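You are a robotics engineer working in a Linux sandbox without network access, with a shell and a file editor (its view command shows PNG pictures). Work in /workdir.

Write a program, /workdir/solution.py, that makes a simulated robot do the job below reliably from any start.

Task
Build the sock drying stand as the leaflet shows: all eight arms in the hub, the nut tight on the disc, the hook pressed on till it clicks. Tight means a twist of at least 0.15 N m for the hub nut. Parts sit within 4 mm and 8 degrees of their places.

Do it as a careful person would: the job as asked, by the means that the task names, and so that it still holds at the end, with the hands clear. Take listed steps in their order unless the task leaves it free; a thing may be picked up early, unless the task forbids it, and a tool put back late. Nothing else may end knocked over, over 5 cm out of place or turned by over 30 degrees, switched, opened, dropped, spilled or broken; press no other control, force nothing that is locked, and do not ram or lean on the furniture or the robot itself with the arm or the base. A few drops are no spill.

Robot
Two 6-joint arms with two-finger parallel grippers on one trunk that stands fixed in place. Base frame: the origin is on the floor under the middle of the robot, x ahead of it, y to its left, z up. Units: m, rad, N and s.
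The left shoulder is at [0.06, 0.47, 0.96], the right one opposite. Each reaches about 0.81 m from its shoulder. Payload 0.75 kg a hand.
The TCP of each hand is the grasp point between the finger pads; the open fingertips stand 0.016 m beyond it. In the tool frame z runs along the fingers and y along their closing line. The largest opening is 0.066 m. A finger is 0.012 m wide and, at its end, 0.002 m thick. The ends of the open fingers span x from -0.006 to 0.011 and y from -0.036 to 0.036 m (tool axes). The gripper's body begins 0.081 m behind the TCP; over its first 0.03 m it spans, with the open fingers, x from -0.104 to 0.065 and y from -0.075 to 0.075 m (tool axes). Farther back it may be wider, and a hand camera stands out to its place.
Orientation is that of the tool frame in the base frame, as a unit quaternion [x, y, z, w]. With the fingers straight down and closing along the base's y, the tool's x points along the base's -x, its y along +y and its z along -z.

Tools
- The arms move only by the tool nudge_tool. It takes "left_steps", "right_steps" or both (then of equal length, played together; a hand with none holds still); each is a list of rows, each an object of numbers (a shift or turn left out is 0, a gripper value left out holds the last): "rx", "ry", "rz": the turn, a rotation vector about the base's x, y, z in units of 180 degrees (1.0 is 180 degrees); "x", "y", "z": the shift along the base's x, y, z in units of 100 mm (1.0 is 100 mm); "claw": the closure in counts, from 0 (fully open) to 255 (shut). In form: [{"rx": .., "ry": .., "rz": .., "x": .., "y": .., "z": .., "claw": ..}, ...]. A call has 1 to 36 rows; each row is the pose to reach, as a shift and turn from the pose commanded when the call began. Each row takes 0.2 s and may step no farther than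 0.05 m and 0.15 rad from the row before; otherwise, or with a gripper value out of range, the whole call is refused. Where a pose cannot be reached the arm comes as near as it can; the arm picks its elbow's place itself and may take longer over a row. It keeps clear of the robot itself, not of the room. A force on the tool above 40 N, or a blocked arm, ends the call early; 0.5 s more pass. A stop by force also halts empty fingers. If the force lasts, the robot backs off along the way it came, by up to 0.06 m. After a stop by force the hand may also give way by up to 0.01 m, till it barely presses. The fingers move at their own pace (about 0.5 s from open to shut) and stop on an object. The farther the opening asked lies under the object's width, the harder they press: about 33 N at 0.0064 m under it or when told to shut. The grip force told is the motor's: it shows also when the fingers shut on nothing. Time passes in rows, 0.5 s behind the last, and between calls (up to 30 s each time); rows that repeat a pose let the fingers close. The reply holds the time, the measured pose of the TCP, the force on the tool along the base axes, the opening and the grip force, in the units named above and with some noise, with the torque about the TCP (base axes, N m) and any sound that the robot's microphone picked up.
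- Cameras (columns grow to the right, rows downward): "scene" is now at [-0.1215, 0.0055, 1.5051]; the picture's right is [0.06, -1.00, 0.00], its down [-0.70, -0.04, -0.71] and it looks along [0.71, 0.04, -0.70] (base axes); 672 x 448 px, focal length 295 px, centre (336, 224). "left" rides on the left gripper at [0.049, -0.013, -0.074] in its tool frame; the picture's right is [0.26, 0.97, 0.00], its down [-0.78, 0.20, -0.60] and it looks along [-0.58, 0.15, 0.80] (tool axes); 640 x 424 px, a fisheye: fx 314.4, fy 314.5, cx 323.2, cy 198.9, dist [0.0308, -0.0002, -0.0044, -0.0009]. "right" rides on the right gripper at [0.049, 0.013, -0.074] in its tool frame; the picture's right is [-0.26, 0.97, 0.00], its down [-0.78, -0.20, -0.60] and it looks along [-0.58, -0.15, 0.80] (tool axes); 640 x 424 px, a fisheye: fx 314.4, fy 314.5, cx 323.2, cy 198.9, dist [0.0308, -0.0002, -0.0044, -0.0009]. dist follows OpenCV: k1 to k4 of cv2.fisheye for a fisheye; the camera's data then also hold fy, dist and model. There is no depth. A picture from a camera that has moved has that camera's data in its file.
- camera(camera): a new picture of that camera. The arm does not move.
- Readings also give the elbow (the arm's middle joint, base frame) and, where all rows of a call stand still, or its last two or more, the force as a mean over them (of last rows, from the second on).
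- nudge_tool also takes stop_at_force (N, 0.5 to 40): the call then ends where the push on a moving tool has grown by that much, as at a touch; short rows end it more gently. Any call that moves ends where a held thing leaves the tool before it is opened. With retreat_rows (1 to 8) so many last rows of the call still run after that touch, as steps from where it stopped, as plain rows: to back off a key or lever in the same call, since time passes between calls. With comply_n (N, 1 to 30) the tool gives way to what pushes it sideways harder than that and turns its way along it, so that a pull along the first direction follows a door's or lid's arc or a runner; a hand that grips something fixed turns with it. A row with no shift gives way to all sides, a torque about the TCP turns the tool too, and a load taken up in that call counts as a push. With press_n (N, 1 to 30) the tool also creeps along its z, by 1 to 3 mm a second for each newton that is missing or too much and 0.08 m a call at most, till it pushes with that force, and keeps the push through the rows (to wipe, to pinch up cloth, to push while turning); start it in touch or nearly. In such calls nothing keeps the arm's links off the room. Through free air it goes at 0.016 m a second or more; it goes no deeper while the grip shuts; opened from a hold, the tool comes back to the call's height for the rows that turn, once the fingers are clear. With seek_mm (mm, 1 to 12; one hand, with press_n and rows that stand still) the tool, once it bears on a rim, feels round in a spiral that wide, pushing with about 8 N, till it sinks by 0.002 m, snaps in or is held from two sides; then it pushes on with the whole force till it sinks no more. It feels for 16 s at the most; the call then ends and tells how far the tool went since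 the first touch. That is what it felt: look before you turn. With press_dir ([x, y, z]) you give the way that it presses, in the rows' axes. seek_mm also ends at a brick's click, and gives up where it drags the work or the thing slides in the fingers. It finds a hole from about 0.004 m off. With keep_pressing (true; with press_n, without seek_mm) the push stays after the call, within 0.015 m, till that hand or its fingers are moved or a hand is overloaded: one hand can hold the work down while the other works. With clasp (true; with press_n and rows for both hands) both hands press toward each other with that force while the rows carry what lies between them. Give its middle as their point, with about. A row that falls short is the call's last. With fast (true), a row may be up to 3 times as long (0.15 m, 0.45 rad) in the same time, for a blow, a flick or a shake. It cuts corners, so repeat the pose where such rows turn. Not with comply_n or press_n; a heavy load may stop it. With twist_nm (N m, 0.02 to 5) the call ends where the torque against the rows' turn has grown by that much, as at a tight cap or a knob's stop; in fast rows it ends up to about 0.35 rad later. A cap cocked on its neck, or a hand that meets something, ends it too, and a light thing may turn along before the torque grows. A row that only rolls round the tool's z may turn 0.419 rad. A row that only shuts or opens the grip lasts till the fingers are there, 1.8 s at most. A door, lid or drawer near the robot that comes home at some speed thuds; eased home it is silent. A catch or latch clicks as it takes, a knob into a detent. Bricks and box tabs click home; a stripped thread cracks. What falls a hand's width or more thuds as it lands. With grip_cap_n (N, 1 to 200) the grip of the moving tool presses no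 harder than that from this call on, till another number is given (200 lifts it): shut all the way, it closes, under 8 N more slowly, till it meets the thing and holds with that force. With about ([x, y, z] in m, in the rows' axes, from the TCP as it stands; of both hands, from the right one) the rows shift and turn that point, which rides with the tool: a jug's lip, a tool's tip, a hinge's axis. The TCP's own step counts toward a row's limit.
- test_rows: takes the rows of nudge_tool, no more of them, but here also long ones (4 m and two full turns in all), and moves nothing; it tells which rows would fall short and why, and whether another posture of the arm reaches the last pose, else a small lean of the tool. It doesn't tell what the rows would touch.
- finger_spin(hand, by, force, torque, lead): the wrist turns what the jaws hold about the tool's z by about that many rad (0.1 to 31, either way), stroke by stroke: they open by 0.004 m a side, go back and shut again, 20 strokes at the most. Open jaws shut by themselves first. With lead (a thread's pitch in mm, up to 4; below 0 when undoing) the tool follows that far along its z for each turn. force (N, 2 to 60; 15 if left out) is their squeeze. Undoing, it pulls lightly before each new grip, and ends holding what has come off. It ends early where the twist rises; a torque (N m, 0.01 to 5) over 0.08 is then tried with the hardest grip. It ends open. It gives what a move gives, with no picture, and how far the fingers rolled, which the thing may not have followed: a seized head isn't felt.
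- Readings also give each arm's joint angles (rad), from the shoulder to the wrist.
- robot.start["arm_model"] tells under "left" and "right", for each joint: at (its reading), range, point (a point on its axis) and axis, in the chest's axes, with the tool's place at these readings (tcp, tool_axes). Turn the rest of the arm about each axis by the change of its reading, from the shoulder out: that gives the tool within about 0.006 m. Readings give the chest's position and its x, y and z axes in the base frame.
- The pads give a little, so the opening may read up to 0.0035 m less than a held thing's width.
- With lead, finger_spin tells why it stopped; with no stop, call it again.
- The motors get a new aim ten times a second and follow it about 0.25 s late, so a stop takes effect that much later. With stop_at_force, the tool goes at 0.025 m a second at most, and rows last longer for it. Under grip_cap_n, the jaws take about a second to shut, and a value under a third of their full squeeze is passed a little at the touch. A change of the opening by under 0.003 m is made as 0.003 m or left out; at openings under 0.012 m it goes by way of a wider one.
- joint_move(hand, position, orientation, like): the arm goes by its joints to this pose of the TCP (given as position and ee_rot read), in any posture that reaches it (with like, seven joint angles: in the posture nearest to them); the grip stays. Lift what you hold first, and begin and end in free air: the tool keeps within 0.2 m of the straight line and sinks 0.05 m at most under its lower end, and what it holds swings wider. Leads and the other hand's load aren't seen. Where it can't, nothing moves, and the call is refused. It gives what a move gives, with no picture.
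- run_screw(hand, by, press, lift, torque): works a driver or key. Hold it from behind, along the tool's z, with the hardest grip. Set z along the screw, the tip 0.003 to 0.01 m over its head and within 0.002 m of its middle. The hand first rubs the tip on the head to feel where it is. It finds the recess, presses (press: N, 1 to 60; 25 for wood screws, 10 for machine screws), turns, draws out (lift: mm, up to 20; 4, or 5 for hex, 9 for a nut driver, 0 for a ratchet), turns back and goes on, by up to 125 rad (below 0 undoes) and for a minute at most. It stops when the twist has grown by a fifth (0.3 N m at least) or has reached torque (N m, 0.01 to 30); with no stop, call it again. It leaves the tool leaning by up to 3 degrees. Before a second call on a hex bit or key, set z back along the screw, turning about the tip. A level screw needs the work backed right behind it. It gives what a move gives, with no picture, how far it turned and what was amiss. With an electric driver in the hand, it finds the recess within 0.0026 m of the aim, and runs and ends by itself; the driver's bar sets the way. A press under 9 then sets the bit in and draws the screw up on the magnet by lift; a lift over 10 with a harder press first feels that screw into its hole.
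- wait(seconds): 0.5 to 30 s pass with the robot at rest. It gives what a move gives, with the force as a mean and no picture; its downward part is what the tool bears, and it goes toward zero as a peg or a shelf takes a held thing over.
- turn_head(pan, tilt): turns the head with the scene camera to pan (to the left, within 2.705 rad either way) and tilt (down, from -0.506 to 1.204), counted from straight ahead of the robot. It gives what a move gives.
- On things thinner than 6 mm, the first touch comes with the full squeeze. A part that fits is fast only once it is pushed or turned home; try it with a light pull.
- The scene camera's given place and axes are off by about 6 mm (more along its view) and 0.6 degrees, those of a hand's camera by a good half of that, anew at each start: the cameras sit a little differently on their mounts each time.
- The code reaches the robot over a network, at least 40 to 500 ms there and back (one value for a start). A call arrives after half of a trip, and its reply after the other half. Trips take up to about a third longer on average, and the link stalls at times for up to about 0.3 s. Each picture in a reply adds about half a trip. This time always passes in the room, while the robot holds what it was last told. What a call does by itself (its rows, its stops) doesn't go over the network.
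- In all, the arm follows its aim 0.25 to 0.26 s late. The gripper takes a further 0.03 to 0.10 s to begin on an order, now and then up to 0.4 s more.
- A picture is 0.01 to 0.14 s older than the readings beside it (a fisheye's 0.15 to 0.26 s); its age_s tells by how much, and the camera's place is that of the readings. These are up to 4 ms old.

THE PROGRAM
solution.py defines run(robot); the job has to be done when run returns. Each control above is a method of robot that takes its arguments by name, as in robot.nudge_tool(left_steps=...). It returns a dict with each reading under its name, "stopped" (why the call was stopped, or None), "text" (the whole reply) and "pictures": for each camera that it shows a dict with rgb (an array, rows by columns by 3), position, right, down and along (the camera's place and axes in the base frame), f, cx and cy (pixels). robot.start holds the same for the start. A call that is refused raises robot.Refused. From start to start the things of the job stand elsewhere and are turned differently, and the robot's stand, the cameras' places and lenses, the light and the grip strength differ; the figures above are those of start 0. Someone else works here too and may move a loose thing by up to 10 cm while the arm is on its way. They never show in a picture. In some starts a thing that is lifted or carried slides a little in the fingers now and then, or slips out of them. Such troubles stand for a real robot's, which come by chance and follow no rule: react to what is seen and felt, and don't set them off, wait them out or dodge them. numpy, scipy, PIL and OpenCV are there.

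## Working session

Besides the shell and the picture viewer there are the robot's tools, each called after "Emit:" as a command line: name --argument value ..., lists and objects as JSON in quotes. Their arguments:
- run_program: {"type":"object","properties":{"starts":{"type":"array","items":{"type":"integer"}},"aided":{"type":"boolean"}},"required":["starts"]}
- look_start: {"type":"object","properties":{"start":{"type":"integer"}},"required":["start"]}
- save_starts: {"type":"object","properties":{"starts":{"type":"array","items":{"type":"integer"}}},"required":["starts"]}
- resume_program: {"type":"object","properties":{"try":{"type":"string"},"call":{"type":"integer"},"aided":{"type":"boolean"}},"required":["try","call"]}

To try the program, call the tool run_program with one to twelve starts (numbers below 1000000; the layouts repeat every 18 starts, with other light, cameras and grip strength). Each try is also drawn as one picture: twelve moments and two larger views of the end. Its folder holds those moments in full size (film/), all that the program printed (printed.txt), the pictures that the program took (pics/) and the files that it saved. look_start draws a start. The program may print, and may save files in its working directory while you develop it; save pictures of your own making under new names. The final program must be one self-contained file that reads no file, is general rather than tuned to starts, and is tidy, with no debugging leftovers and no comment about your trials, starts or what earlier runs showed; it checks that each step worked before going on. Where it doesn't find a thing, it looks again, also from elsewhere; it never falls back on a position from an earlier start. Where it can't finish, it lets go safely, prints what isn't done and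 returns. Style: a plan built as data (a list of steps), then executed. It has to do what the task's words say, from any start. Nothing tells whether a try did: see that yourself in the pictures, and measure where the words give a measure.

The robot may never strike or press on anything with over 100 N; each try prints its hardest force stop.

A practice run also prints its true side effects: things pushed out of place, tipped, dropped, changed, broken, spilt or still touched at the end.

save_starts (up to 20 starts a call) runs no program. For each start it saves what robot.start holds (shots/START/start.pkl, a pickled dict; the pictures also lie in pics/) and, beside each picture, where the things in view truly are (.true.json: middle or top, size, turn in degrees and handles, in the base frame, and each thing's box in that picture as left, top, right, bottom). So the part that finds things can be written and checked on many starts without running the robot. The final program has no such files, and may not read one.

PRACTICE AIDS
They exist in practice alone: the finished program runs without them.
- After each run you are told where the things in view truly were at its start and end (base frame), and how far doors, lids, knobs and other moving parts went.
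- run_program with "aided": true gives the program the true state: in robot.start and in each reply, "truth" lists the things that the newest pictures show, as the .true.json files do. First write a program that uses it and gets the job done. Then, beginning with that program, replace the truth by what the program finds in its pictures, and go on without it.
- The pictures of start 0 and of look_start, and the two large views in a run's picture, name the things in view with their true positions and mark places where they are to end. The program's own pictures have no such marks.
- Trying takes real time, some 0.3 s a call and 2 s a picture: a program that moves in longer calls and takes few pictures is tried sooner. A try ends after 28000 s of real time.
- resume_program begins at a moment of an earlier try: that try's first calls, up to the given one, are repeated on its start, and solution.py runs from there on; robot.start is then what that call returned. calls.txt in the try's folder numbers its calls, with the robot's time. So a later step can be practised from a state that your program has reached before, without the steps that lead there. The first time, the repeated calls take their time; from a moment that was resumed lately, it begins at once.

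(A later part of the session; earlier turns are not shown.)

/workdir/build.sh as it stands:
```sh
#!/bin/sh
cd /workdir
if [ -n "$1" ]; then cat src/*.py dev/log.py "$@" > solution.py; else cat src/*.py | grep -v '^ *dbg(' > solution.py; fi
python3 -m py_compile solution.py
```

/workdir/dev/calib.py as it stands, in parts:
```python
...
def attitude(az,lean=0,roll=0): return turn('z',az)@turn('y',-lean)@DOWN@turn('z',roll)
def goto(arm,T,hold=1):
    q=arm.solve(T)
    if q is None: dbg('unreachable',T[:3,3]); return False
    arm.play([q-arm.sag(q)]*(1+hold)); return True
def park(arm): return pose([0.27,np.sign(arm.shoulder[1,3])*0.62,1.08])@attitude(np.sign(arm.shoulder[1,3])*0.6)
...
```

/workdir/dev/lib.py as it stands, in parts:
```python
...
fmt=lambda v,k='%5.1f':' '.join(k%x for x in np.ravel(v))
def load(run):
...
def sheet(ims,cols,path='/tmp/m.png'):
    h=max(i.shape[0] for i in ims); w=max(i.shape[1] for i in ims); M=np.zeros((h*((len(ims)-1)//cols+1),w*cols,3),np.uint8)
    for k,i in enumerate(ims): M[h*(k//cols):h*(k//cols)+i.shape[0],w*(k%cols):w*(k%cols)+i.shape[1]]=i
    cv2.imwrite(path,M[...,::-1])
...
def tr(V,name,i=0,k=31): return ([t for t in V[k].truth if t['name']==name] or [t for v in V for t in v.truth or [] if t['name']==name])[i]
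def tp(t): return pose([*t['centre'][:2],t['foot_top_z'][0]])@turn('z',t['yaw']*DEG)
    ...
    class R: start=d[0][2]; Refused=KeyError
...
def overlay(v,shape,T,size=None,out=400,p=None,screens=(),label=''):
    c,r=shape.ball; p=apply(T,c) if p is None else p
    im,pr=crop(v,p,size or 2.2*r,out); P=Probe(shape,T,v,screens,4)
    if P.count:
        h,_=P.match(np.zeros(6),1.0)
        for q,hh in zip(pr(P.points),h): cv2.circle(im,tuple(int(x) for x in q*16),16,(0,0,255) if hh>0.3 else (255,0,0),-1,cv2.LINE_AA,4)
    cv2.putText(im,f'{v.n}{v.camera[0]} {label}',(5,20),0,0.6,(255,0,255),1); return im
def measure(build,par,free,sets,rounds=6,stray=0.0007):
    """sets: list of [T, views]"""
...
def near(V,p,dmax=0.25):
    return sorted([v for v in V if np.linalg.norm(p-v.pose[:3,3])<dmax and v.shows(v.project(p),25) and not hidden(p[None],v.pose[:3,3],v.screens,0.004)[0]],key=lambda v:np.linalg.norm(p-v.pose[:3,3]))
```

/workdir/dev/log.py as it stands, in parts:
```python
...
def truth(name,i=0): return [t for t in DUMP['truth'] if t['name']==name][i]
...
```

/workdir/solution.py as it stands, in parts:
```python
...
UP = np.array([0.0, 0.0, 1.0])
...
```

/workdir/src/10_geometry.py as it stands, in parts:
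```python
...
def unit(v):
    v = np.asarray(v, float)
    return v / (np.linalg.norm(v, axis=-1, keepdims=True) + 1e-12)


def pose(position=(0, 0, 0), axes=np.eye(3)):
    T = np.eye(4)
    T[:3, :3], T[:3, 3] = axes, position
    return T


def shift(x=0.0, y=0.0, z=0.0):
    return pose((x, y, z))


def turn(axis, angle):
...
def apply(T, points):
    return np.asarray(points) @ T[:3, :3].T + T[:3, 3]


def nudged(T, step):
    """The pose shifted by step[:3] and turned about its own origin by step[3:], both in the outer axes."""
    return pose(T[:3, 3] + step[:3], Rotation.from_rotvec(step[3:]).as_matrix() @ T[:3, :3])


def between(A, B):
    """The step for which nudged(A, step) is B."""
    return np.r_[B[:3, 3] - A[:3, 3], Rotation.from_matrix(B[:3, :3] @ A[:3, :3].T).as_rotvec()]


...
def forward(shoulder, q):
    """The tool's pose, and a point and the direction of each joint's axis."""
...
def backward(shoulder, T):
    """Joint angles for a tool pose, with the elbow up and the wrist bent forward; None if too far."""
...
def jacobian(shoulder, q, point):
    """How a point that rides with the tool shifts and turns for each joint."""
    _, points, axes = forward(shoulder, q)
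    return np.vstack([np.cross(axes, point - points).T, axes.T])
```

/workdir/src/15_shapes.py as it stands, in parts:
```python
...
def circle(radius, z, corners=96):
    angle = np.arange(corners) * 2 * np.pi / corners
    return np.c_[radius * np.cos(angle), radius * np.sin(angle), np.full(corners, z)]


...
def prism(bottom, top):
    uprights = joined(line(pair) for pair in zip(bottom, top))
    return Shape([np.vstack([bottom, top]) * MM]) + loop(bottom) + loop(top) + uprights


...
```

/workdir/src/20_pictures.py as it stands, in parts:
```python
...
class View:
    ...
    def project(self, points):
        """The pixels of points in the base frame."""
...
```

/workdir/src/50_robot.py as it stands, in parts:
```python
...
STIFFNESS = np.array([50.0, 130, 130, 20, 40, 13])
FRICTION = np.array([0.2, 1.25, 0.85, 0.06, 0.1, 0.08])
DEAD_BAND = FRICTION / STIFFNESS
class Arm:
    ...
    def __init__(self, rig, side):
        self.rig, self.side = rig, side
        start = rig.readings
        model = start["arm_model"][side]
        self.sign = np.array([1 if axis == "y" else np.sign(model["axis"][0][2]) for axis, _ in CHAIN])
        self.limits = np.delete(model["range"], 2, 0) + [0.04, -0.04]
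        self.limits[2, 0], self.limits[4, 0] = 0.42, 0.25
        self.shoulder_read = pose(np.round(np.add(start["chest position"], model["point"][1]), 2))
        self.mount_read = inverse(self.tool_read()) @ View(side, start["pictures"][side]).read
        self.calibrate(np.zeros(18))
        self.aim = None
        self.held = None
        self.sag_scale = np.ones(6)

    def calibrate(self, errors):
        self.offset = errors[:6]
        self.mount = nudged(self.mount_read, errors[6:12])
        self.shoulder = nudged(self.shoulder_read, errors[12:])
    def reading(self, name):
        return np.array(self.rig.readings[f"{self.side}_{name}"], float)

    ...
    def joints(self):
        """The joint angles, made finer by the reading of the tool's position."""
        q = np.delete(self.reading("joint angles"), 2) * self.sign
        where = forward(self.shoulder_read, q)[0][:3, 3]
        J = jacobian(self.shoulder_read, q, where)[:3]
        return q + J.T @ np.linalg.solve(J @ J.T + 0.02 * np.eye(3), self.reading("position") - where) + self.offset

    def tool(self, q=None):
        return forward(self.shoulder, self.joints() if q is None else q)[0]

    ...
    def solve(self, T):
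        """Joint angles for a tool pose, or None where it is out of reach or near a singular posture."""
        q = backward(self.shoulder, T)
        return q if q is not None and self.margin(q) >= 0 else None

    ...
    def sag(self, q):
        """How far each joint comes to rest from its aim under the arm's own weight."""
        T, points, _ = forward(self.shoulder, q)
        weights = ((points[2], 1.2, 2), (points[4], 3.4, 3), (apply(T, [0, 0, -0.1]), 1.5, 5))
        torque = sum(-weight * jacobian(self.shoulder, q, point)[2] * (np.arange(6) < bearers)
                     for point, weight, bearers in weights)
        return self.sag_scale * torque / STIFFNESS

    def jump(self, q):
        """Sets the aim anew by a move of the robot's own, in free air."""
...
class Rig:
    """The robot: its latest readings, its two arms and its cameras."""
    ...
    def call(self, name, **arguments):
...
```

View /tmp/m.png

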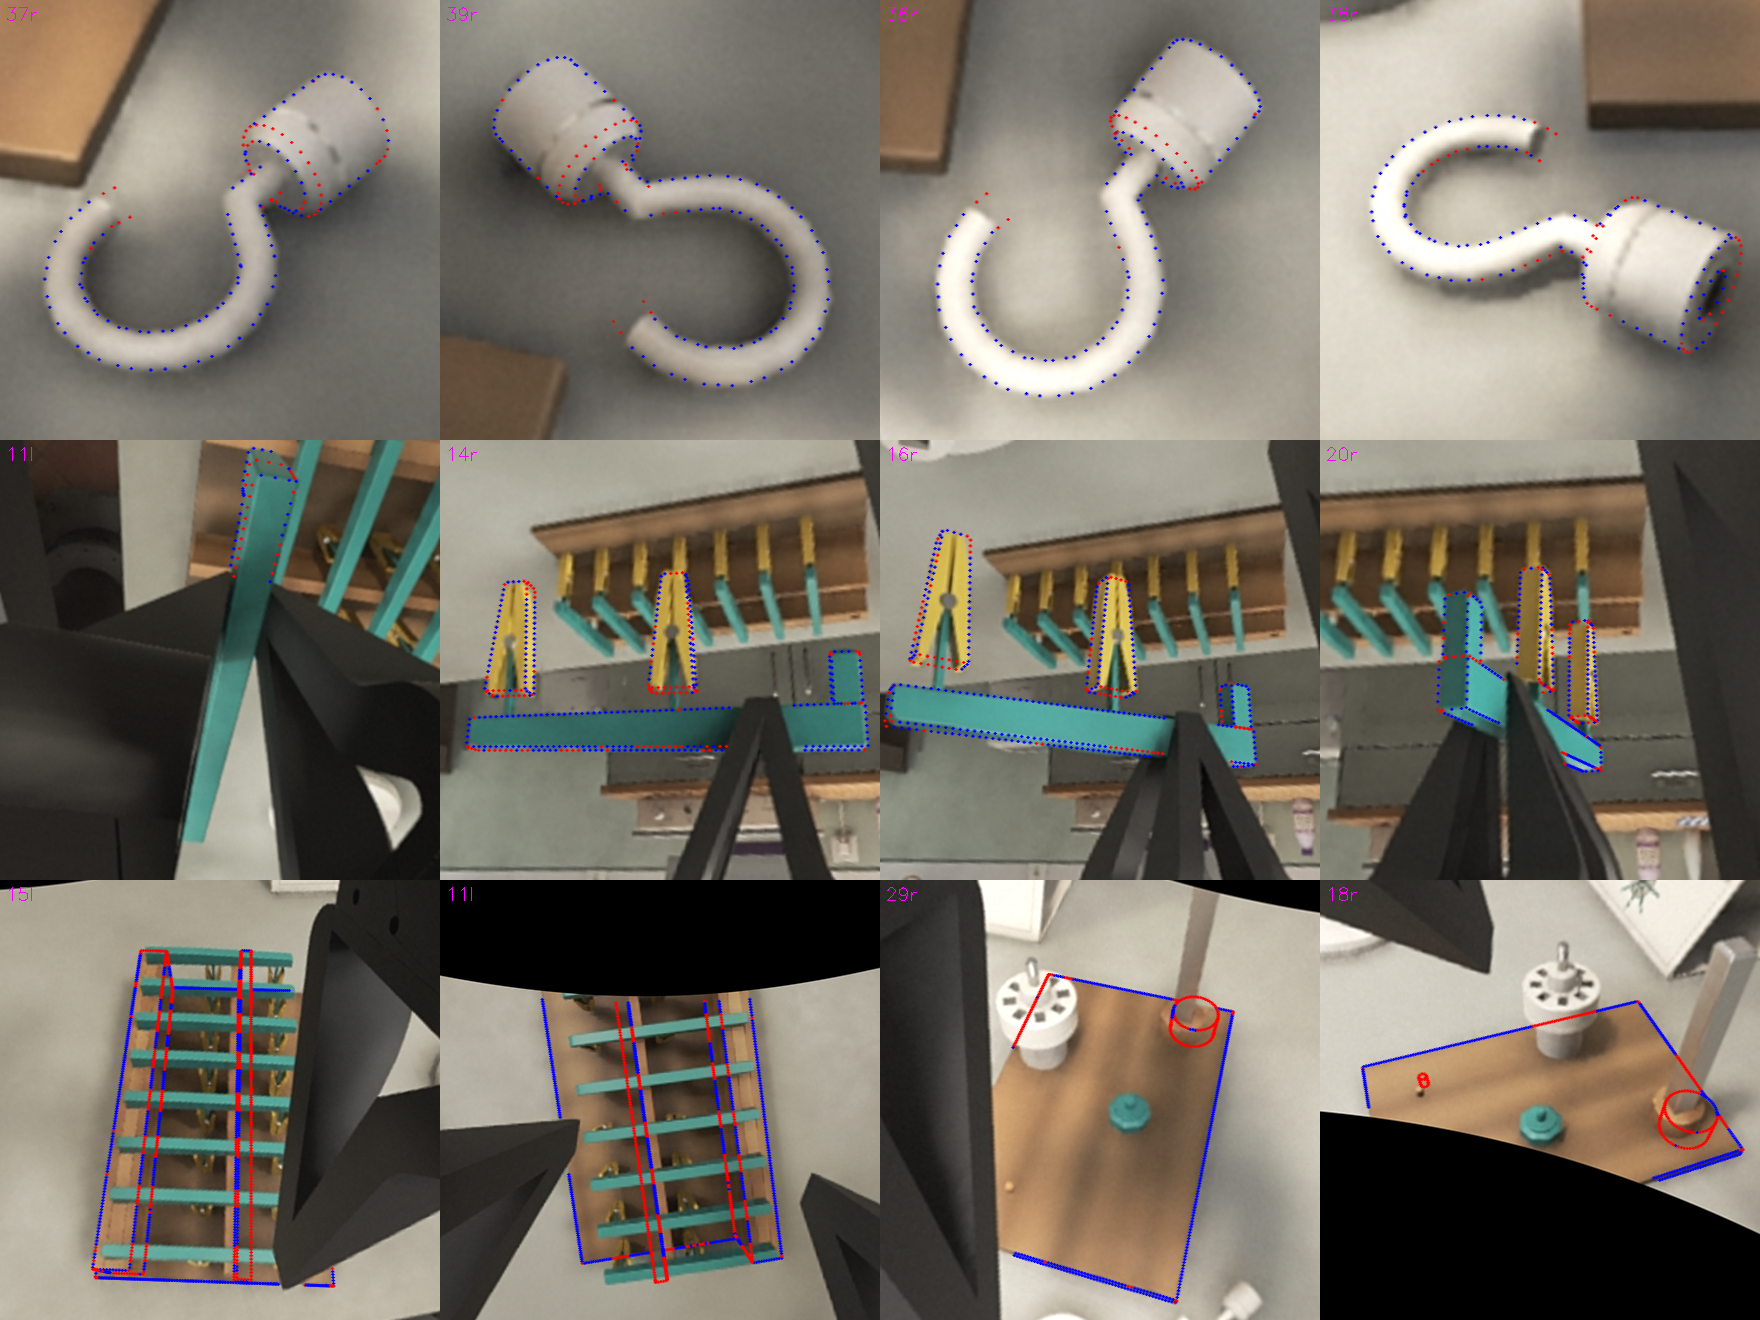

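```bash
cd /workdir
cat > /tmp/a.py <<'E'
exec(open('/workdir/dev/lib.py').read())
for run in ('007_start3','007_start8'):
  log,V,D=load(run)
  for side in ('left','right'):
    L=[l for l in log[:118] if l.get('side')==side]; sh=D['cal'][side][2]
    rows=[]
    for a,b in zip(L,L[1:]):
        if b is log[68] or any(b is x for x in log[68:]): break
        q=b['q']; T,P,_=forward(sh,q)
        f=[-jacobian(sh,q,p)[2]*(np.arange(6)<n) for p,n in ((P[2],2),(P[4],3),(apply(T,[0,0,-0.1]),5))]
        rows.append((q-b['aim'],np.sign(b['aim']-a['aim']),b['sag'],f))
    e=np.array([r[0] for r in rows])*1e3; s=np.array([r[1] for r in rows]); g=np.array([r[2] for r in rows])*1e3
    out=[]
    for j in range(6):
        A=np.c_[-s[:,j],g[:,j] if j in(1,2,3,4) else np.ones(len(e))]; x=np.linalg.lstsq(A,e[:,j],rcond=None)[0]; out.append('b%.1f g%.2f r%.1f'%(*x,np.std(A@x-e[:,j])))
    print(run,side,len(e),' | '.join(out))
log,V,D=load('007_start3')
for l in log[125:150]: print(fmt((l['aim']-log[122]['aim'])[4]*1e3),'|',fmt((l['q']-log[122]['q'])*1e3),'|',l['r']['right_ft_force'],l['r']['right_wrist_torque'])
E
python3 /tmp/a.py; python3 - <<'E'
import json,glob,numpy as np
for k in range(18):
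    t=json.load(open(glob.glob(f'/workdir/shots/{k}/pics/*scene.true.json')[0])); t=t if isinstance(t,list) else t['things']
    g=lambda n:[x for x in t if x['name']==n]
    d=lambda x,s:np.hypot(x['centre'][0]-0.06,x['centre'][1]-s*0.47)
    f=g('sock stand foot')[0]; L=g('sock stand leaflet')
    print(k,'foot %.2f %.2f L%.2f R%.2f'%(*f['centre'][:2],d(f,1),d(f,-1)),'arm %.2f'%max(d(x,1) for x in g('peg arm')),' '.join('%s %.2f'%(n[-4:],d(g(n)[0],-1)) for n in ('square pole','sock stand hub','locking disc','hub nut','sock stand hook') if g(n)), L and (L[0]['centre'][:2],L[0]['yaw']))
E
```

```text
007_start3 left 15 b4.9 g-1.06 r4.6 | b9.3 g0.70 r3.2 | b9.7 g1.23 r5.7 | b1.1 g1.76 r3.2 | b1.7 g2.79 r4.5 | b5.9 g0.50 r6.6
007_start3 right 15 b3.1 g-0.91 r6.2 | b9.5 g0.76 r3.6 | b8.4 g1.03 r5.0 | b-0.3 g1.64 r3.8 | b1.1 g2.34 r3.1 | b3.2 g0.44 r7.1
007_start8 left 15 b3.3 g0.96 r4.2 | b9.5 g0.86 r3.9 | b8.4 g0.93 r5.5 | b0.4 g1.81 r2.5 | b2.5 g1.49 r3.3 | b8.1 g1.39 r4.5
007_start8 right 15 b3.3 g-0.86 r3.4 | b9.7 g0.73 r3.8 | b11.2 g1.15 r6.6 | b1.3 g1.46 r2.0 | b1.9 g2.84 r5.2 | b3.7 g-0.86 r3.3
  0.0 |   0.0   0.0   0.0   0.0   0.0   0.0 | [8.3, 5.7, 1.6] [-0.06, 0.09, 0.05]
  1.5 |   0.0  -1.2   0.3   0.0   0.8   0.0 | [8.0, 4.3, 1.5] [0.01, -0.06, 0.07]
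  3.0 |   0.0  -1.2   0.3   0.0   0.8   0.0 | [9.3, 5.3, 1.6] [0.01, -0.03, 0.09]
  4.5 |  -0.0  -3.5   3.7  -0.0   0.1   0.0 | [8.7, 5.8, 1.9] [-0.08, 0.05, 0.08]
  6.0 |  -0.1  -3.0   3.3  -0.0   3.5   0.0 | [6.3, 3.2, -0.3] [0.04, -0.07, 0.02]
  7.5 |   0.0  -3.6   3.2   0.0   3.7   0.0 | [6.7, 5.7, 1.1] [0.01, 0.03, 0.01]
  9.0 |   0.0  -3.6   3.2   0.0   3.7   0.0 | [8.2, 4.9, 0.5] [0.04, -0.01, 0.04]
 10.5 |  -0.2  -8.6  10.1  -0.1   1.6   0.0 | [8.6, 6.7, 2.4] [-0.06, 0.09, 0.0]
 12.0 |  -0.2  -8.6  10.1  -0.1   1.6   0.0 | [6.7, 5.2, 1.2] [-0.04, 0.03, 0.05]
 10.5 |  -0.2  -8.6  10.1  -0.1   1.6   0.0 | [7.7, 4.2, 0.8] [0.01, 0.04, 0.01]
  9.0 |  -0.2  -8.6  10.1  -0.1   1.6   0.0 | [6.2, 4.3, 1.4] [-0.03, 0.02, 0.05]
  7.5 |  -0.2  -8.6  10.1  -0.1   1.6   0.0 | [6.3, 4.0, 0.3] [0.01, 0.01, 0.07]
  6.0 |  -0.2  -8.6  10.1  -0.1   1.6   0.0 | [7.6, 3.4, 0.4] [0.04, -0.01, 0.04]
  4.5 |  -0.2  -8.6  10.1  -0.1   1.6   0.0 | [6.5, 3.8, -0.1] [-0.04, 0.0, 0.08]
  3.0 |  -0.1  -8.9  10.2  -0.1   1.8   0.0 | [0.9, 0.3, -2.1] [0.09, -0.06, 0.04]
  1.5 |  -0.1  -8.9  10.2  -0.1   1.8   0.0 | [1.4, -0.1, -2.4] [0.02, -0.06, 0.09]
  0.0 |  -0.1  -8.9  10.2  -0.1   1.8   0.0 | [0.3, 0.1, -2.9] [0.06, -0.07, 0.07]
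 -1.5 |  -0.7  -8.9  10.2  -3.3  -1.2   2.0 | [4.8, 3.1, 0.6] [-0.03, 0.1, 0.09]
 -3.0 |  -0.8  -9.0  10.0  -3.3  -1.3   2.0 | [0.2, -0.1, -1.8] [0.07, 0.05, 0.03]
 -4.5 |  -0.8  -9.0  10.0  -3.3  -1.3   2.0 | [0.7, 0.0, -2.4] [0.01, 0.06, 0.04]
 -6.0 |  -0.5  -8.9  10.2  -3.2 -10.1   2.0 | [7.8, 5.6, 0.8] [-0.08, 0.05, 0.05]
 -7.5 |  -0.5  -8.9  10.2  -3.2 -10.1   2.0 | [7.8, 4.7, 0.9] [-0.09, 0.04, 0.08]
 -9.0 |  -0.5  -8.9  10.2  -3.2 -10.1   2.0 | [7.2, 4.4, 1.2] [-0.07, 0.06, 0.11]
-10.5 |  -0.5  -9.1  10.2  -3.2 -10.1   2.0 | [4.0, 2.3, -1.4] [-0.05, -0.03, 0.09]
-12.0 |  -0.5  -9.1  10.2  -3.2 -10.1   2.0 | [4.2, 1.6, -1.1] [-0.03, 0.0, 0.1]
0 foot 0.56 0.01 L0.68 R0.69 arm 0.65 pole 0.55  hub 0.47 disc 0.61  nut 0.37 hook 0.32 []
1 foot 0.58 0.13 L0.63 R0.79 arm 0.61 pole 0.66  hub 0.68 disc 0.48  nut 0.61 hook 0.48 []
2 foot 0.44 -0.10 L0.68 R0.53 arm 0.55 pole 0.43  hub 0.52 disc 0.50  nut 0.36 hook 0.20 []
3 foot 0.41 0.04 L0.56 R0.62 arm 0.53 pole 0.54  hub 0.53 disc 0.31  nut 0.45 hook 0.30 []
4 foot 0.48 0.06 L0.59 R0.68 arm 0.59 pole 0.50  hub 0.28 disc 0.49  nut 0.41 hook 0.42 []
5 foot 0.41 0.17 L0.46 R0.73 arm 0.42 pole 0.52  hub 0.63 disc 0.46  nut 0.30 hook 0.38 []
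6 foot 0.57 -0.04 L0.73 R0.66 arm 0.65 pole 0.58  hub 0.57 disc 0.42  nut 0.32 hook 0.50 []
7 foot 0.36 0.14 L0.45 R0.68 arm 0.42 pole 0.54  hub 0.61 disc 0.44  nut 0.34 hook 0.37 []
8 foot 0.48 -0.00 L0.63 R0.63 arm 0.58 pole 0.55  hub 0.60 disc 0.37  nut 0.51 hook 0.47 []
9 foot 0.47 0.03 L0.60 R0.64 arm 0.52 pole 0.56  hub 0.47 disc 0.31  nut 0.61 hook 0.57 []
10 foot 0.48 0.06 L0.58 R0.68 arm 0.52 pole 0.52  hub 0.38 disc 0.45  nut 0.29 hook 0.58 []
11 foot 0.49 0.06 L0.59 R0.68 arm 0.53 pole 0.46  hub 0.24 disc 0.40  nut 0.56 hook 0.30 []
12 foot 0.37 0.00 L0.56 R0.56 arm 0.50 pole 0.48  hub 0.44 disc 0.55  nut 0.26 hook 0.24 []
13 foot 0.45 -0.08 L0.67 R0.56 arm 0.59 pole 0.50  hub 0.25 disc 0.34  nut 0.46 hook 0.34 []
14 foot 0.49 0.00 L0.64 R0.64 arm 0.63 pole 0.49  hub 0.33 disc 0.48  nut 0.57 hook 0.54 []
15 foot 0.44 -0.11 L0.69 R0.53 arm 0.61 pole 0.42  hub 0.25 disc 0.34  nut 0.50 hook 0.41 []
16 foot 0.54 0.06 L0.63 R0.72 arm 0.56 pole 0.64  hub 0.53 disc 0.69  nut 0.35 hook 0.60 []
17 foot 0.45 0.08 L0.55 R0.67 arm 0.48 pole 0.47  hub 0.48 disc 0.27  nut 0.34 hook 0.39 []
```

```bash
cd /workdir && python3 - <<'E'
s=open('src/50_robot.py').read()
s=s.replace('''        self.calibrate(np.zeros(18))
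        self.aim = None
        self.held = None
        self.sag_scale = np.ones(6)

    def calibrate(self, errors):
        self.offset = errors[:6]
''','''        self.aim = self.offset = np.zeros(6)
        self.calibrate(np.zeros(18))
        self.held = None

    def calibrate(self, errors):
        self.aim, self.offset = self.aim + errors[:6] - self.offset, errors[:6]
''')
s=s.replace("((points[2], 1.2, 2), (points[4], 3.4, 3), (apply(T, [0, 0, -0.1]), 1.5, 5))","((points[4], 1.6, 3), (apply(T, [0, 0, -0.1]), 2.9, 5))").replace("self.sag_scale * ","")
s=s.replace("FRICTION = np.array([0.2, 1.25, 0.85, 0.06, 0.1, 0.08])","FRICTION = np.array([0.2, 1.25, 1.1, 0.04, 0.08, 0.07])")
open('src/50_robot.py','w').write(s)
E
cat > dev/e6.py <<'E'
def experiment(robot):
    rig=Rig(robot); arm=rig.arms['left']; R={}; DUMP['R']=R
    T=pose([0.36,0.1,1.0])@attitude(-0.9); q0=arm.solve(T); arm.jump(arm.solve(pose([0.3,0.5,1.05])@attitude(0)))
    r=rig.arms['right']; r.jump(r.solve(park(r))); goto(arm,T)
    cmd=[arm.tool(arm.aim)]; C0=cmd[0]
    def raw(tag,Ts):
        rows=[dict(zip(("x","y","z","rx","ry","rz"),np.r_[s[:3]*10,s[3:]/np.pi].tolist())) for s in [between(cmd[0],U) for U in Ts]]
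        t=time.time(); rig.call('nudge_tool',left_steps=rows); cmd[0]=Ts[-1]
        R.setdefault(tag,[]).append((cmd[0],arm.joints(),arm.reading('ft_force'),arm.reading('wrist_torque'),rig.readings['clock'],time.time()-t))
    rad=unit([0.3,-0.37,0]); lat=np.cross(UP,rad); Z=np.zeros(3)
    for tag,d,n,pre in (('up',np.r_[UP*1e-4,Z],24,150),('rad',np.r_[rad*1e-4,Z],24,150),('pitch',np.r_[Z,lat*1e-3],30,100),('roll',np.r_[Z,UP*1e-3],30,100),('pitch5',np.r_[Z,lat*5e-3],16,20)):
        raw('x',[nudged(C0,-pre*d),nudged(C0,-pre*d)]); raw(tag,[C0])
        for k in range(n): raw(tag,[nudged(cmd[0],d)])
        raw('x',[C0])
    rng=np.random.default_rng(0)
    for tag,amps,rep,signs in (('dj',np.linspace(1.8,0.4,12),1,[1,1,-1,1,1,1]),('dj2',np.linspace(1.6,0.4,12),2,[1,1,-1,1,1,1]),('dj3',np.linspace(2.0,0.0,36),1,[1,1,-1,1,1,1])):
        for k in range(10):
            U=nudged(C0,np.r_[rng.normal(size=3)*0.003,rng.normal(size=3)*0.01]); a=backward(arm.shoulder,U)
            raw(tag,[arm.tool(a+(-1)**i*x*DEAD_BAND*signs) for i,x in enumerate(amps) for _ in range(rep)][:35]+[U])
E
./build.sh dev/calib.py dev/e6.py
```

```text
(no output)
```

Emit:
run_program --starts '[3]' --aided true

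```text
start 3: the program ran to its end; ended at 321 s after 172 calls; force stops 0; side effects: none; picture: runs/008_start3/film.png
truly, at the start (base frame, m): sock stand foot middle [0.413, 0.037, 0.768], turned -129.0 degrees; square pole middle [0.583, -0.352, 0.82], turned -96.0 degrees; sock stand hub middle [0.541, -0.244, 0.794], turned -114.0 degrees; peg arm middle [0.313, 0.339, 0.781], turned -100.0 degrees; peg arm middle [0.348, 0.333, 0.781], turned -100.0 degrees; peg arm middle [0.384, 0.327, 0.781], turned -100.0 degrees; peg arm middle [0.419, 0.321, 0.781], turned -100.0 degrees; peg arm middle [0.455, 0.315, 0.781], turned -100.0 degrees; peg arm middle [0.49, 0.309, 0.781], turned -100.0 degrees; peg arm middle [0.526, 0.303, 0.781], turned -100.0 degrees; peg arm middle [0.561, 0.297, 0.781], turned -100.0 degrees; locking disc middle [0.318, -0.307, 0.742], turned 67.0 degrees; hub nut middle [0.487, -0.322, 0.76], turned 17.0 degrees; sock stand hook middle [0.353, -0.395, 0.744], turned -130.0 degrees; arm board middle [0.436, 0.314, 0.768], turned -100.0 degrees; hub board middle [0.498, -0.298, 0.751], turned -96.0 degrees
truly, at the end (base frame, m): sock stand foot middle [0.413, 0.037, 0.768], turned -129.0 degrees; square pole middle [0.583, -0.352, 0.82], turned -96.0 degrees; sock stand hub middle [0.541, -0.244, 0.794], turned -114.0 degrees; peg arm middle [0.313, 0.339, 0.781], turned -100.0 degrees; peg arm middle [0.348, 0.333, 0.781], turned -100.0 degrees; peg arm middle [0.384, 0.327, 0.781], turned -100.0 degrees; peg arm middle [0.419, 0.321, 0.781], turned -100.0 degrees; peg arm middle [0.455, 0.315, 0.781], turned -100.0 degrees; peg arm middle [0.49, 0.309, 0.781], turned -100.0 degrees; peg arm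 middle [0.526, 0.303, 0.781], turned -100.0 degrees; peg arm middle [0.561, 0.297, 0.781], turned -100.0 degrees; locking disc middle [0.318, -0.307, 0.742], turned 67.0 degrees; hub nut middle [0.487, -0.322, 0.76], turned 17.0 degrees; sock stand hook middle [0.353, -0.395, 0.744], turned -130.0 degrees; arm board middle [0.436, 0.314, 0.768], turned -100.0 degrees
```

```bash
cd /workdir && cat > /tmp/a.py <<'E'
exec(open('/workdir/dev/lib.py').read())
log,V,D=load('008_start3'); R=D['R']; sh=pose([0.06,0.47,0.96]); rad=unit([0.3,-0.37,0]); lat=np.cross(UP,rad); B=np.array([rad,lat,UP])
loc=lambda s:np.r_[B@s[:3],B@s[3:]]*1e3
for tag in ('up','rad','pitch','roll','pitch5'):
    print(tag); r=R[tag]; T0=forward(sh,r[0][1])[0]; last=None
    for k,(c,q,F,M,_,_) in enumerate(r):
        if last is None or np.abs(q-last).max()>4e-4: print(' ',k,fmt(loc(between(T0,forward(sh,q)[0]))),'|',fmt((q-r[0][1])*1e3))
        last=q
for tag in ('dj','dj2','dj3'):
    r=R[tag]; e=np.array([loc(between(c,forward(sh,q)[0])) for c,q,*_ in r]); eq=np.array([q-backward(sh,c) for c,q,*_ in r])*1e3
    print(tag,fmt(e.mean(0)),'sd',fmt(e.std(0),'%.2f'),'| q',fmt(eq.mean(0)),'sd',fmt(eq.std(0)),'t',r[-1][4]-r[-2][4],r[-1][5])
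E
python3 /tmp/a.py
```

```text
up
  0   0.0   0.0   0.0   0.0   0.0   0.0 |   0.0   0.0   0.0   0.0   0.0   0.0
  1  -0.0  -0.0   0.2  -0.0   0.7  -0.0 |   0.0   0.3  -1.3  -0.0   1.6   0.0
  3   0.5  -0.1   1.2  -0.1   0.3  -0.2 |  -0.1   2.2  -7.4  -0.1   5.5   0.0
  11   0.7  -0.1   1.2  -0.0  -0.8  -0.1 |  -0.1   2.1  -7.2  -0.0   4.3   0.0
  13   0.4  -0.0   1.2  -0.0   1.0  -0.1 |  -0.1   2.2  -7.3  -0.0   6.2   0.0
  14   0.6  -0.1   1.2  -0.1   0.5  -0.2 |  -0.1   2.4  -7.7  -0.1   5.8   0.0
  15   0.6  -0.0   1.8  -0.0   0.4  -0.1 |  -0.0   2.3  -9.6  -0.0   7.7   0.0
  17   0.7  -0.0   1.8  -0.0   0.0   2.0 |  -0.0   2.5  -9.9  -0.0   7.4  -2.0
  22   0.7  -0.0   2.3  -0.0   0.3   2.0 |  -0.0   2.6 -11.8  -0.0   9.4  -2.0
  24   0.5  -0.0   2.3  -0.0   1.6   1.9 |  -0.0   2.9 -12.2  -0.0  10.9  -2.0
rad
  0   0.0   0.0   0.0   0.0   0.0   0.0 |   0.0   0.0   0.0   0.0   0.0   0.0
  1   0.5   0.0   0.1   0.0  -0.6   0.1 |   0.1   1.5  -2.8   0.0   0.8   0.0
  3   0.6  -0.2   1.0  -0.2  -0.6  -0.4 |  -0.4   1.6  -5.9  -0.2   3.7   0.0
  4   0.9  -0.2   1.0  -0.2  -2.5  -0.4 |  -0.4   1.6  -5.9  -0.2   1.8   0.0
  8   1.1  -0.2   1.0  -0.2  -3.8  -0.4 |  -0.4   1.3  -5.4  -0.2   0.3   0.0
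  11   1.1  -0.2  -0.1  -0.1  -1.1  -0.3 |  -0.3   3.4  -5.1  -0.1   0.6   0.0
  13   1.2  -0.2  -0.1  -0.1  -1.3  -0.3 |  -0.3   3.8  -5.7  -0.1   0.7   0.0
  14   1.8  -0.2  -0.4  -0.1   0.2  -0.3 |  -0.3   7.0  -9.8  -0.1   3.0   0.0
  18   1.8  -0.2   0.0  -0.2   0.4  -0.4 |  -0.4   7.4 -11.8  -0.2   4.8   0.0
  19   2.8  -0.1  -0.3  -0.0  -0.9  -0.1 |  -0.1  10.3 -15.5  -0.0   4.3   0.0
  20   2.8  -0.1  -0.3  -0.0  -0.4  -0.1 |  -0.1  10.5 -15.8  -0.0   4.9   0.0
  24   2.9  -0.1   0.2  -0.1  -1.3  -0.2 |  -0.2  10.4 -17.2  -0.1   5.5   0.0
pitch
  0   0.0   0.0   0.0   0.0   0.0   0.0 |   0.0   0.0   0.0   0.0   0.0   0.0
  1   0.1   0.0   0.0   1.7   1.7  -0.7 |  -0.6   1.7  -2.8   1.7   2.8   0.0
  2   0.5  -0.0  -0.1  -0.0   2.1  -0.0 |  -0.0   3.8  -5.7  -0.0   4.0   0.0
  3   0.8  -0.1   0.0   1.6   1.1  -0.9 |  -0.9   3.9  -6.2   1.6   3.5   0.0
  5   0.5  -0.1  -0.2  -0.1  12.4  -0.2 |  -0.1  11.7 -17.8  -0.1  18.5   0.0
  6   1.2  -0.1  -0.3  -0.1  10.2  -0.2 |  -0.1  12.6 -19.0  -0.1  16.6   0.0
  11   1.6  -0.3  -0.3  -0.3   8.1  -0.6 |  -0.5  12.7 -19.1  -0.2  14.5   0.0
  13   1.2  -0.0   0.6  -0.1  20.2  -0.1 |  -0.0  20.5 -34.4  -0.0  34.1   0.0
  14   1.8  -0.2   0.3  -0.2  17.4  -0.4 |  -0.4  20.7 -33.8  -0.2  30.5   0.0
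  21   1.8  -0.1  -1.0  -0.2  27.4  -0.3 |  -0.3  28.9 -42.5  -0.1  41.1   0.0
  22   2.1  -0.1  -1.0  -0.2  25.7  -0.3 |  -0.2  28.8 -42.4  -0.1  39.3   0.0
  23   2.1   0.0  -0.3  -0.1  25.9  -0.1 |   0.0  28.5 -44.3   0.0  41.6   0.0
  24   2.2   0.0  -0.3  -0.1  25.7  -0.0 |   0.0  28.9 -44.8   0.0  41.6   0.0
  26   2.4   0.0  -0.3  -0.0  25.1  -0.0 |   0.1  29.3 -45.6   0.0  41.3   0.0
  30   1.7   0.0  -0.5  -0.1  35.8  -0.0 |   0.1  35.0 -53.7   0.0  54.5   0.0
roll
  0   0.0   0.0   0.0   0.0   0.0   0.0 |   0.0   0.0   0.0   0.0   0.0   0.0
  1  -0.8   0.1  -0.4   0.1   0.3   3.2 |   0.2  -2.8   5.9   0.1  -2.9  -3.0
  7  -1.0   0.1  -0.8   0.1   1.0   5.2 |   0.2  -2.9   7.3   0.1  -3.3  -5.0
  8  -1.0   0.1  -0.7   0.1   0.8   7.2 |   0.2  -3.1   7.2   0.1  -3.3  -7.0
  11  -2.3   0.6  -0.7   2.3   6.9  12.3 |   0.4  -3.5   7.9   2.1   2.5 -12.0
  14  -2.9   0.7  -0.7   2.4  10.4  14.4 |   0.5  -3.2   7.5   2.2   6.0 -14.0
  15  -1.4   0.8  -1.0   3.3   2.3  21.3 |   0.4  -3.6   9.0   3.2  -3.2 -21.0
  18  -1.6   0.7  -1.0   3.3   3.6  21.0 |   0.2  -3.3   8.5   3.1  -1.8 -21.0
  20  -2.1   0.8  -1.1   2.5   6.0  24.6 |   0.7  -3.6   9.4   2.3   0.1 -24.0
  28  -2.8   0.7  -1.0   2.5   9.4  26.4 |   0.5  -3.5   9.0   2.2   3.8 -26.0
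  29  -2.8   1.1  -1.0   5.4   9.3  30.9 |   0.1  -3.5   9.0   5.0   3.7 -31.0
  30  -2.5   1.1  -1.0   5.4   8.5  32.9 |   0.2  -3.2   8.5   5.1   3.2 -33.0
pitch5
  0   0.0   0.0   0.0   0.0   0.0   0.0 |   0.0   0.0   0.0   0.0   0.0   0.0
  1   0.6   0.9   0.3   3.2   8.0   0.4 |   0.5   8.5 -14.4   3.2  13.9   0.0
  2   0.3  -0.2   0.9  -3.6  13.8   1.0 |   1.0  12.0 -21.9  -3.6  23.7   0.0
  3   0.3   0.4   0.9   0.2  20.3   0.5 |   0.6  17.2 -30.2   0.3  33.3   0.0
  4   0.5   0.4   0.7   0.2  20.4   0.6 |   0.7  17.6 -30.3   0.3  33.0   0.0
  5   0.2   0.4   0.4   0.2  32.3   0.6 |   0.8  26.2 -42.7   0.3  48.8   0.0
  6   0.3   0.4  -0.0   0.2  32.9   0.6 |   0.8  27.2 -43.0   0.3  48.6   0.0
  7   0.7   0.5  -0.1   0.2  44.6   0.6 |   0.8  38.1 -60.0   0.3  66.5   0.0
  8   1.2   0.5  -0.1   0.3  42.1   0.7 |   0.9  37.9 -59.7   0.4  63.8   0.0
  9   1.0   0.2   0.5   0.1  53.3   0.1 |   0.4  46.2 -74.9   0.2  82.0   0.0
  12   1.4   0.3   0.3   0.1  65.8   0.1 |   0.5  58.1 -93.2   0.2 100.8   0.0
  14   0.9   0.4  -0.4   0.1  75.8   0.4 |   0.7  64.4 -100.5   0.3 111.9   0.0
  15   0.8   0.5  -0.4   0.2  76.5   0.5 |   0.8  64.5 -100.7   0.4 112.7   0.0
  16   0.5   0.4  -0.4   0.1  88.1   0.4 |   0.8  73.2 -114.3   0.3 129.2   0.0
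dj  -0.2   0.1 -13.3  -3.2  31.0  -0.2 sd 0.75 1.09 2.36 1.88 3.56 1.50 | q   1.6  24.7   4.9  -3.2   1.4   1.9 sd   2.2   3.7   4.5   1.9   3.8   1.9 t 3.5 2.1173031330108643
dj2  -0.0   0.7 -12.5  -2.7  28.5   1.6 sd 0.59 0.64 1.47 0.87 2.07 2.23 | q   2.5  23.1   4.8  -2.7   0.6   1.0 sd   1.2   2.4   3.3   0.9   4.6   1.6 t 5.799999999999983 3.62115740776062
dj3  -0.3   0.4 -12.6  -3.1  29.2  -0.2 sd 0.59 0.81 1.63 1.15 2.76 3.34 | q   2.1  23.0   5.5  -3.0   0.7   2.3 sd   1.9   3.2   2.7   1.2   2.8   1.7 t 8.0 4.58489990234375
```

```bash
cd /workdir
python3 - <<'E'
import json,glob,numpy as np,pickle
for k in range(18):
    t=[]
    for f in glob.glob(f'/workdir/shots/{k}/pics/*.true.json'):
        x=json.load(open(f)); t+=x if isinstance(x,list) else x['things']
    g=lambda n:[x for x in t if x['name']==n]
    L=g('sock stand leaflet'); 
    if k==0: print({x['name'] for x in t})
    if not L: continue
    L=L[0]; a=np.radians(L['yaw']); R=np.array([[np.cos(a),np.sin(a)],[-np.sin(a),np.cos(a)]])
    print(k,L['centre'],L['yaw'],{n[-4:]:(R@(np.array(g(n)[0]['centre'][:2])-L['centre'][:2])).round(2).tolist() for n in ('sock stand foot','square pole','sock stand hub','locking disc','hub nut','sock stand hook') if g(n)})
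import cv2
ims=[cv2.imread(glob.glob(f'/workdir/shots/{k}/pics/*scene.png')[0])[120:400,110:590] for k in (0,1,2,5,6,7,9,11,14,15,16,13)]
cv2.imwrite('/tmp/m.png',np.vstack([np.hstack(ims[i:i+4]) for i in (0,4,8)]))
E
```

```text
{'sock stand hub', 'sock stand hook', 'peg arm', 'sock stand foot', 'hub nut', 'locking disc', 'square pole'}
```

View /tmp/m.png

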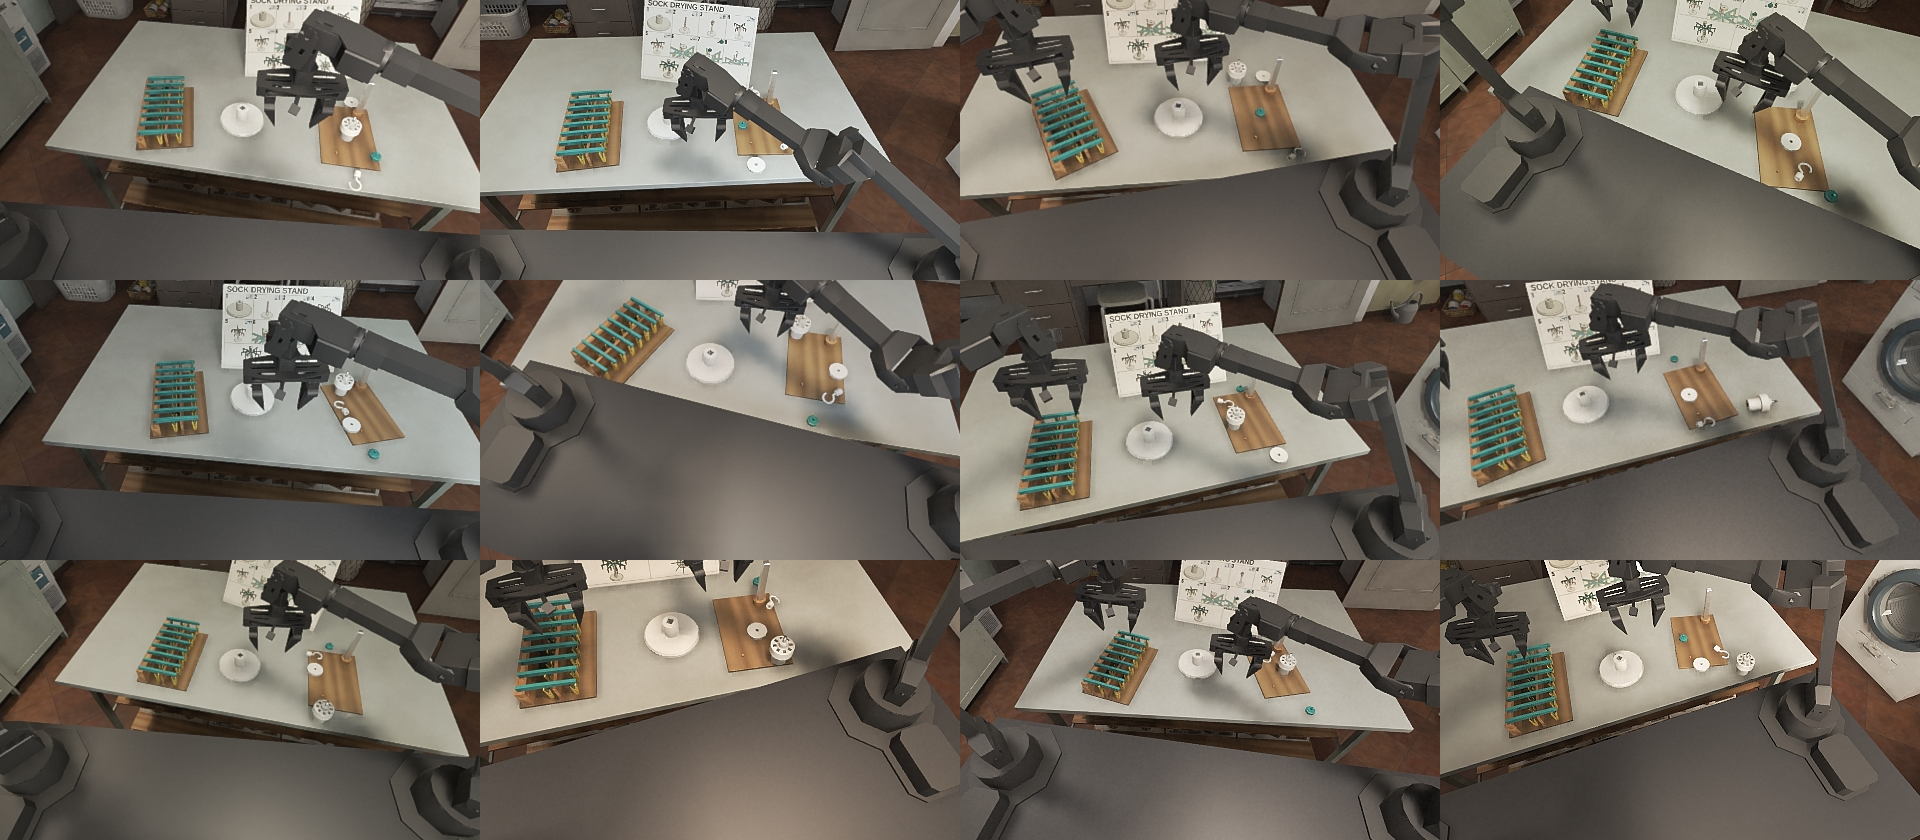

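```bash
cd /workdir && cat > /tmp/a.py <<'E'
exec(open('/workdir/dev/lib.py').read()); exec(open('/workdir/dev/models.py').read())
log,V,D=load('007_start3'); log8,V8,D8=load('007_start8')
def leaf(x0,x1,x2,y,H): return prism(np.array([[x0,-y,0],[x1,-y,H],[x2,-y,0]]),np.array([[x0,y,0],[x1,y,H],[x2,y,0]]))
ims=[]
for W in (V,V8):
    t=tr(W,'sock stand leaflet'); print(t, tr(W,'sock stand foot')['centre'])
    T=shift(0.003,0.004,0.002)@tp(t)@turn('z',np.pi/2); S=leaf(-96,0,96,210,265)
    vs=near(W[:50],np.array(t['centre']),0.8)
    for v in (vs[0],vs[3],W[0]): ims.append(overlay(v,S,T,out=450))
v=V[2]; im=v.rgb.copy()
for x in (0.10,0.15,0.2):
    P=v.project(np.array([[x,y,0.833] for y in np.linspace(-0.7,0.7,15)]))
    for p in P: cv2.circle(im,tuple(int(a) for a in p),1,(255,0,0),-1)
sheet(ims,3); a=cv2.imread('/tmp/m.png'); b=cv2.resize(im[200:,:,::-1],(1350,498)); cv2.imwrite('/tmp/m.png',np.vstack([a,b]))
E
python3 /tmp/a.py
```

```text
{'name': 'sock stand leaflet', 'centre': [0.793, -0.007, 0.87], 'size': [0.42, 0.193, 0.265], 'yaw': -96.0, 'tilt': 0, 'foot_top_z': [0.737, 1.003]} [0.413, 0.037, 0.768]
{'name': 'sock stand leaflet', 'centre': [0.794, -0.03, 0.87], 'size': [0.42, 0.193, 0.265], 'yaw': -82.0, 'tilt': 0, 'foot_top_z': [0.737, 1.003]} [0.477, -0.001, 0.768]
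```

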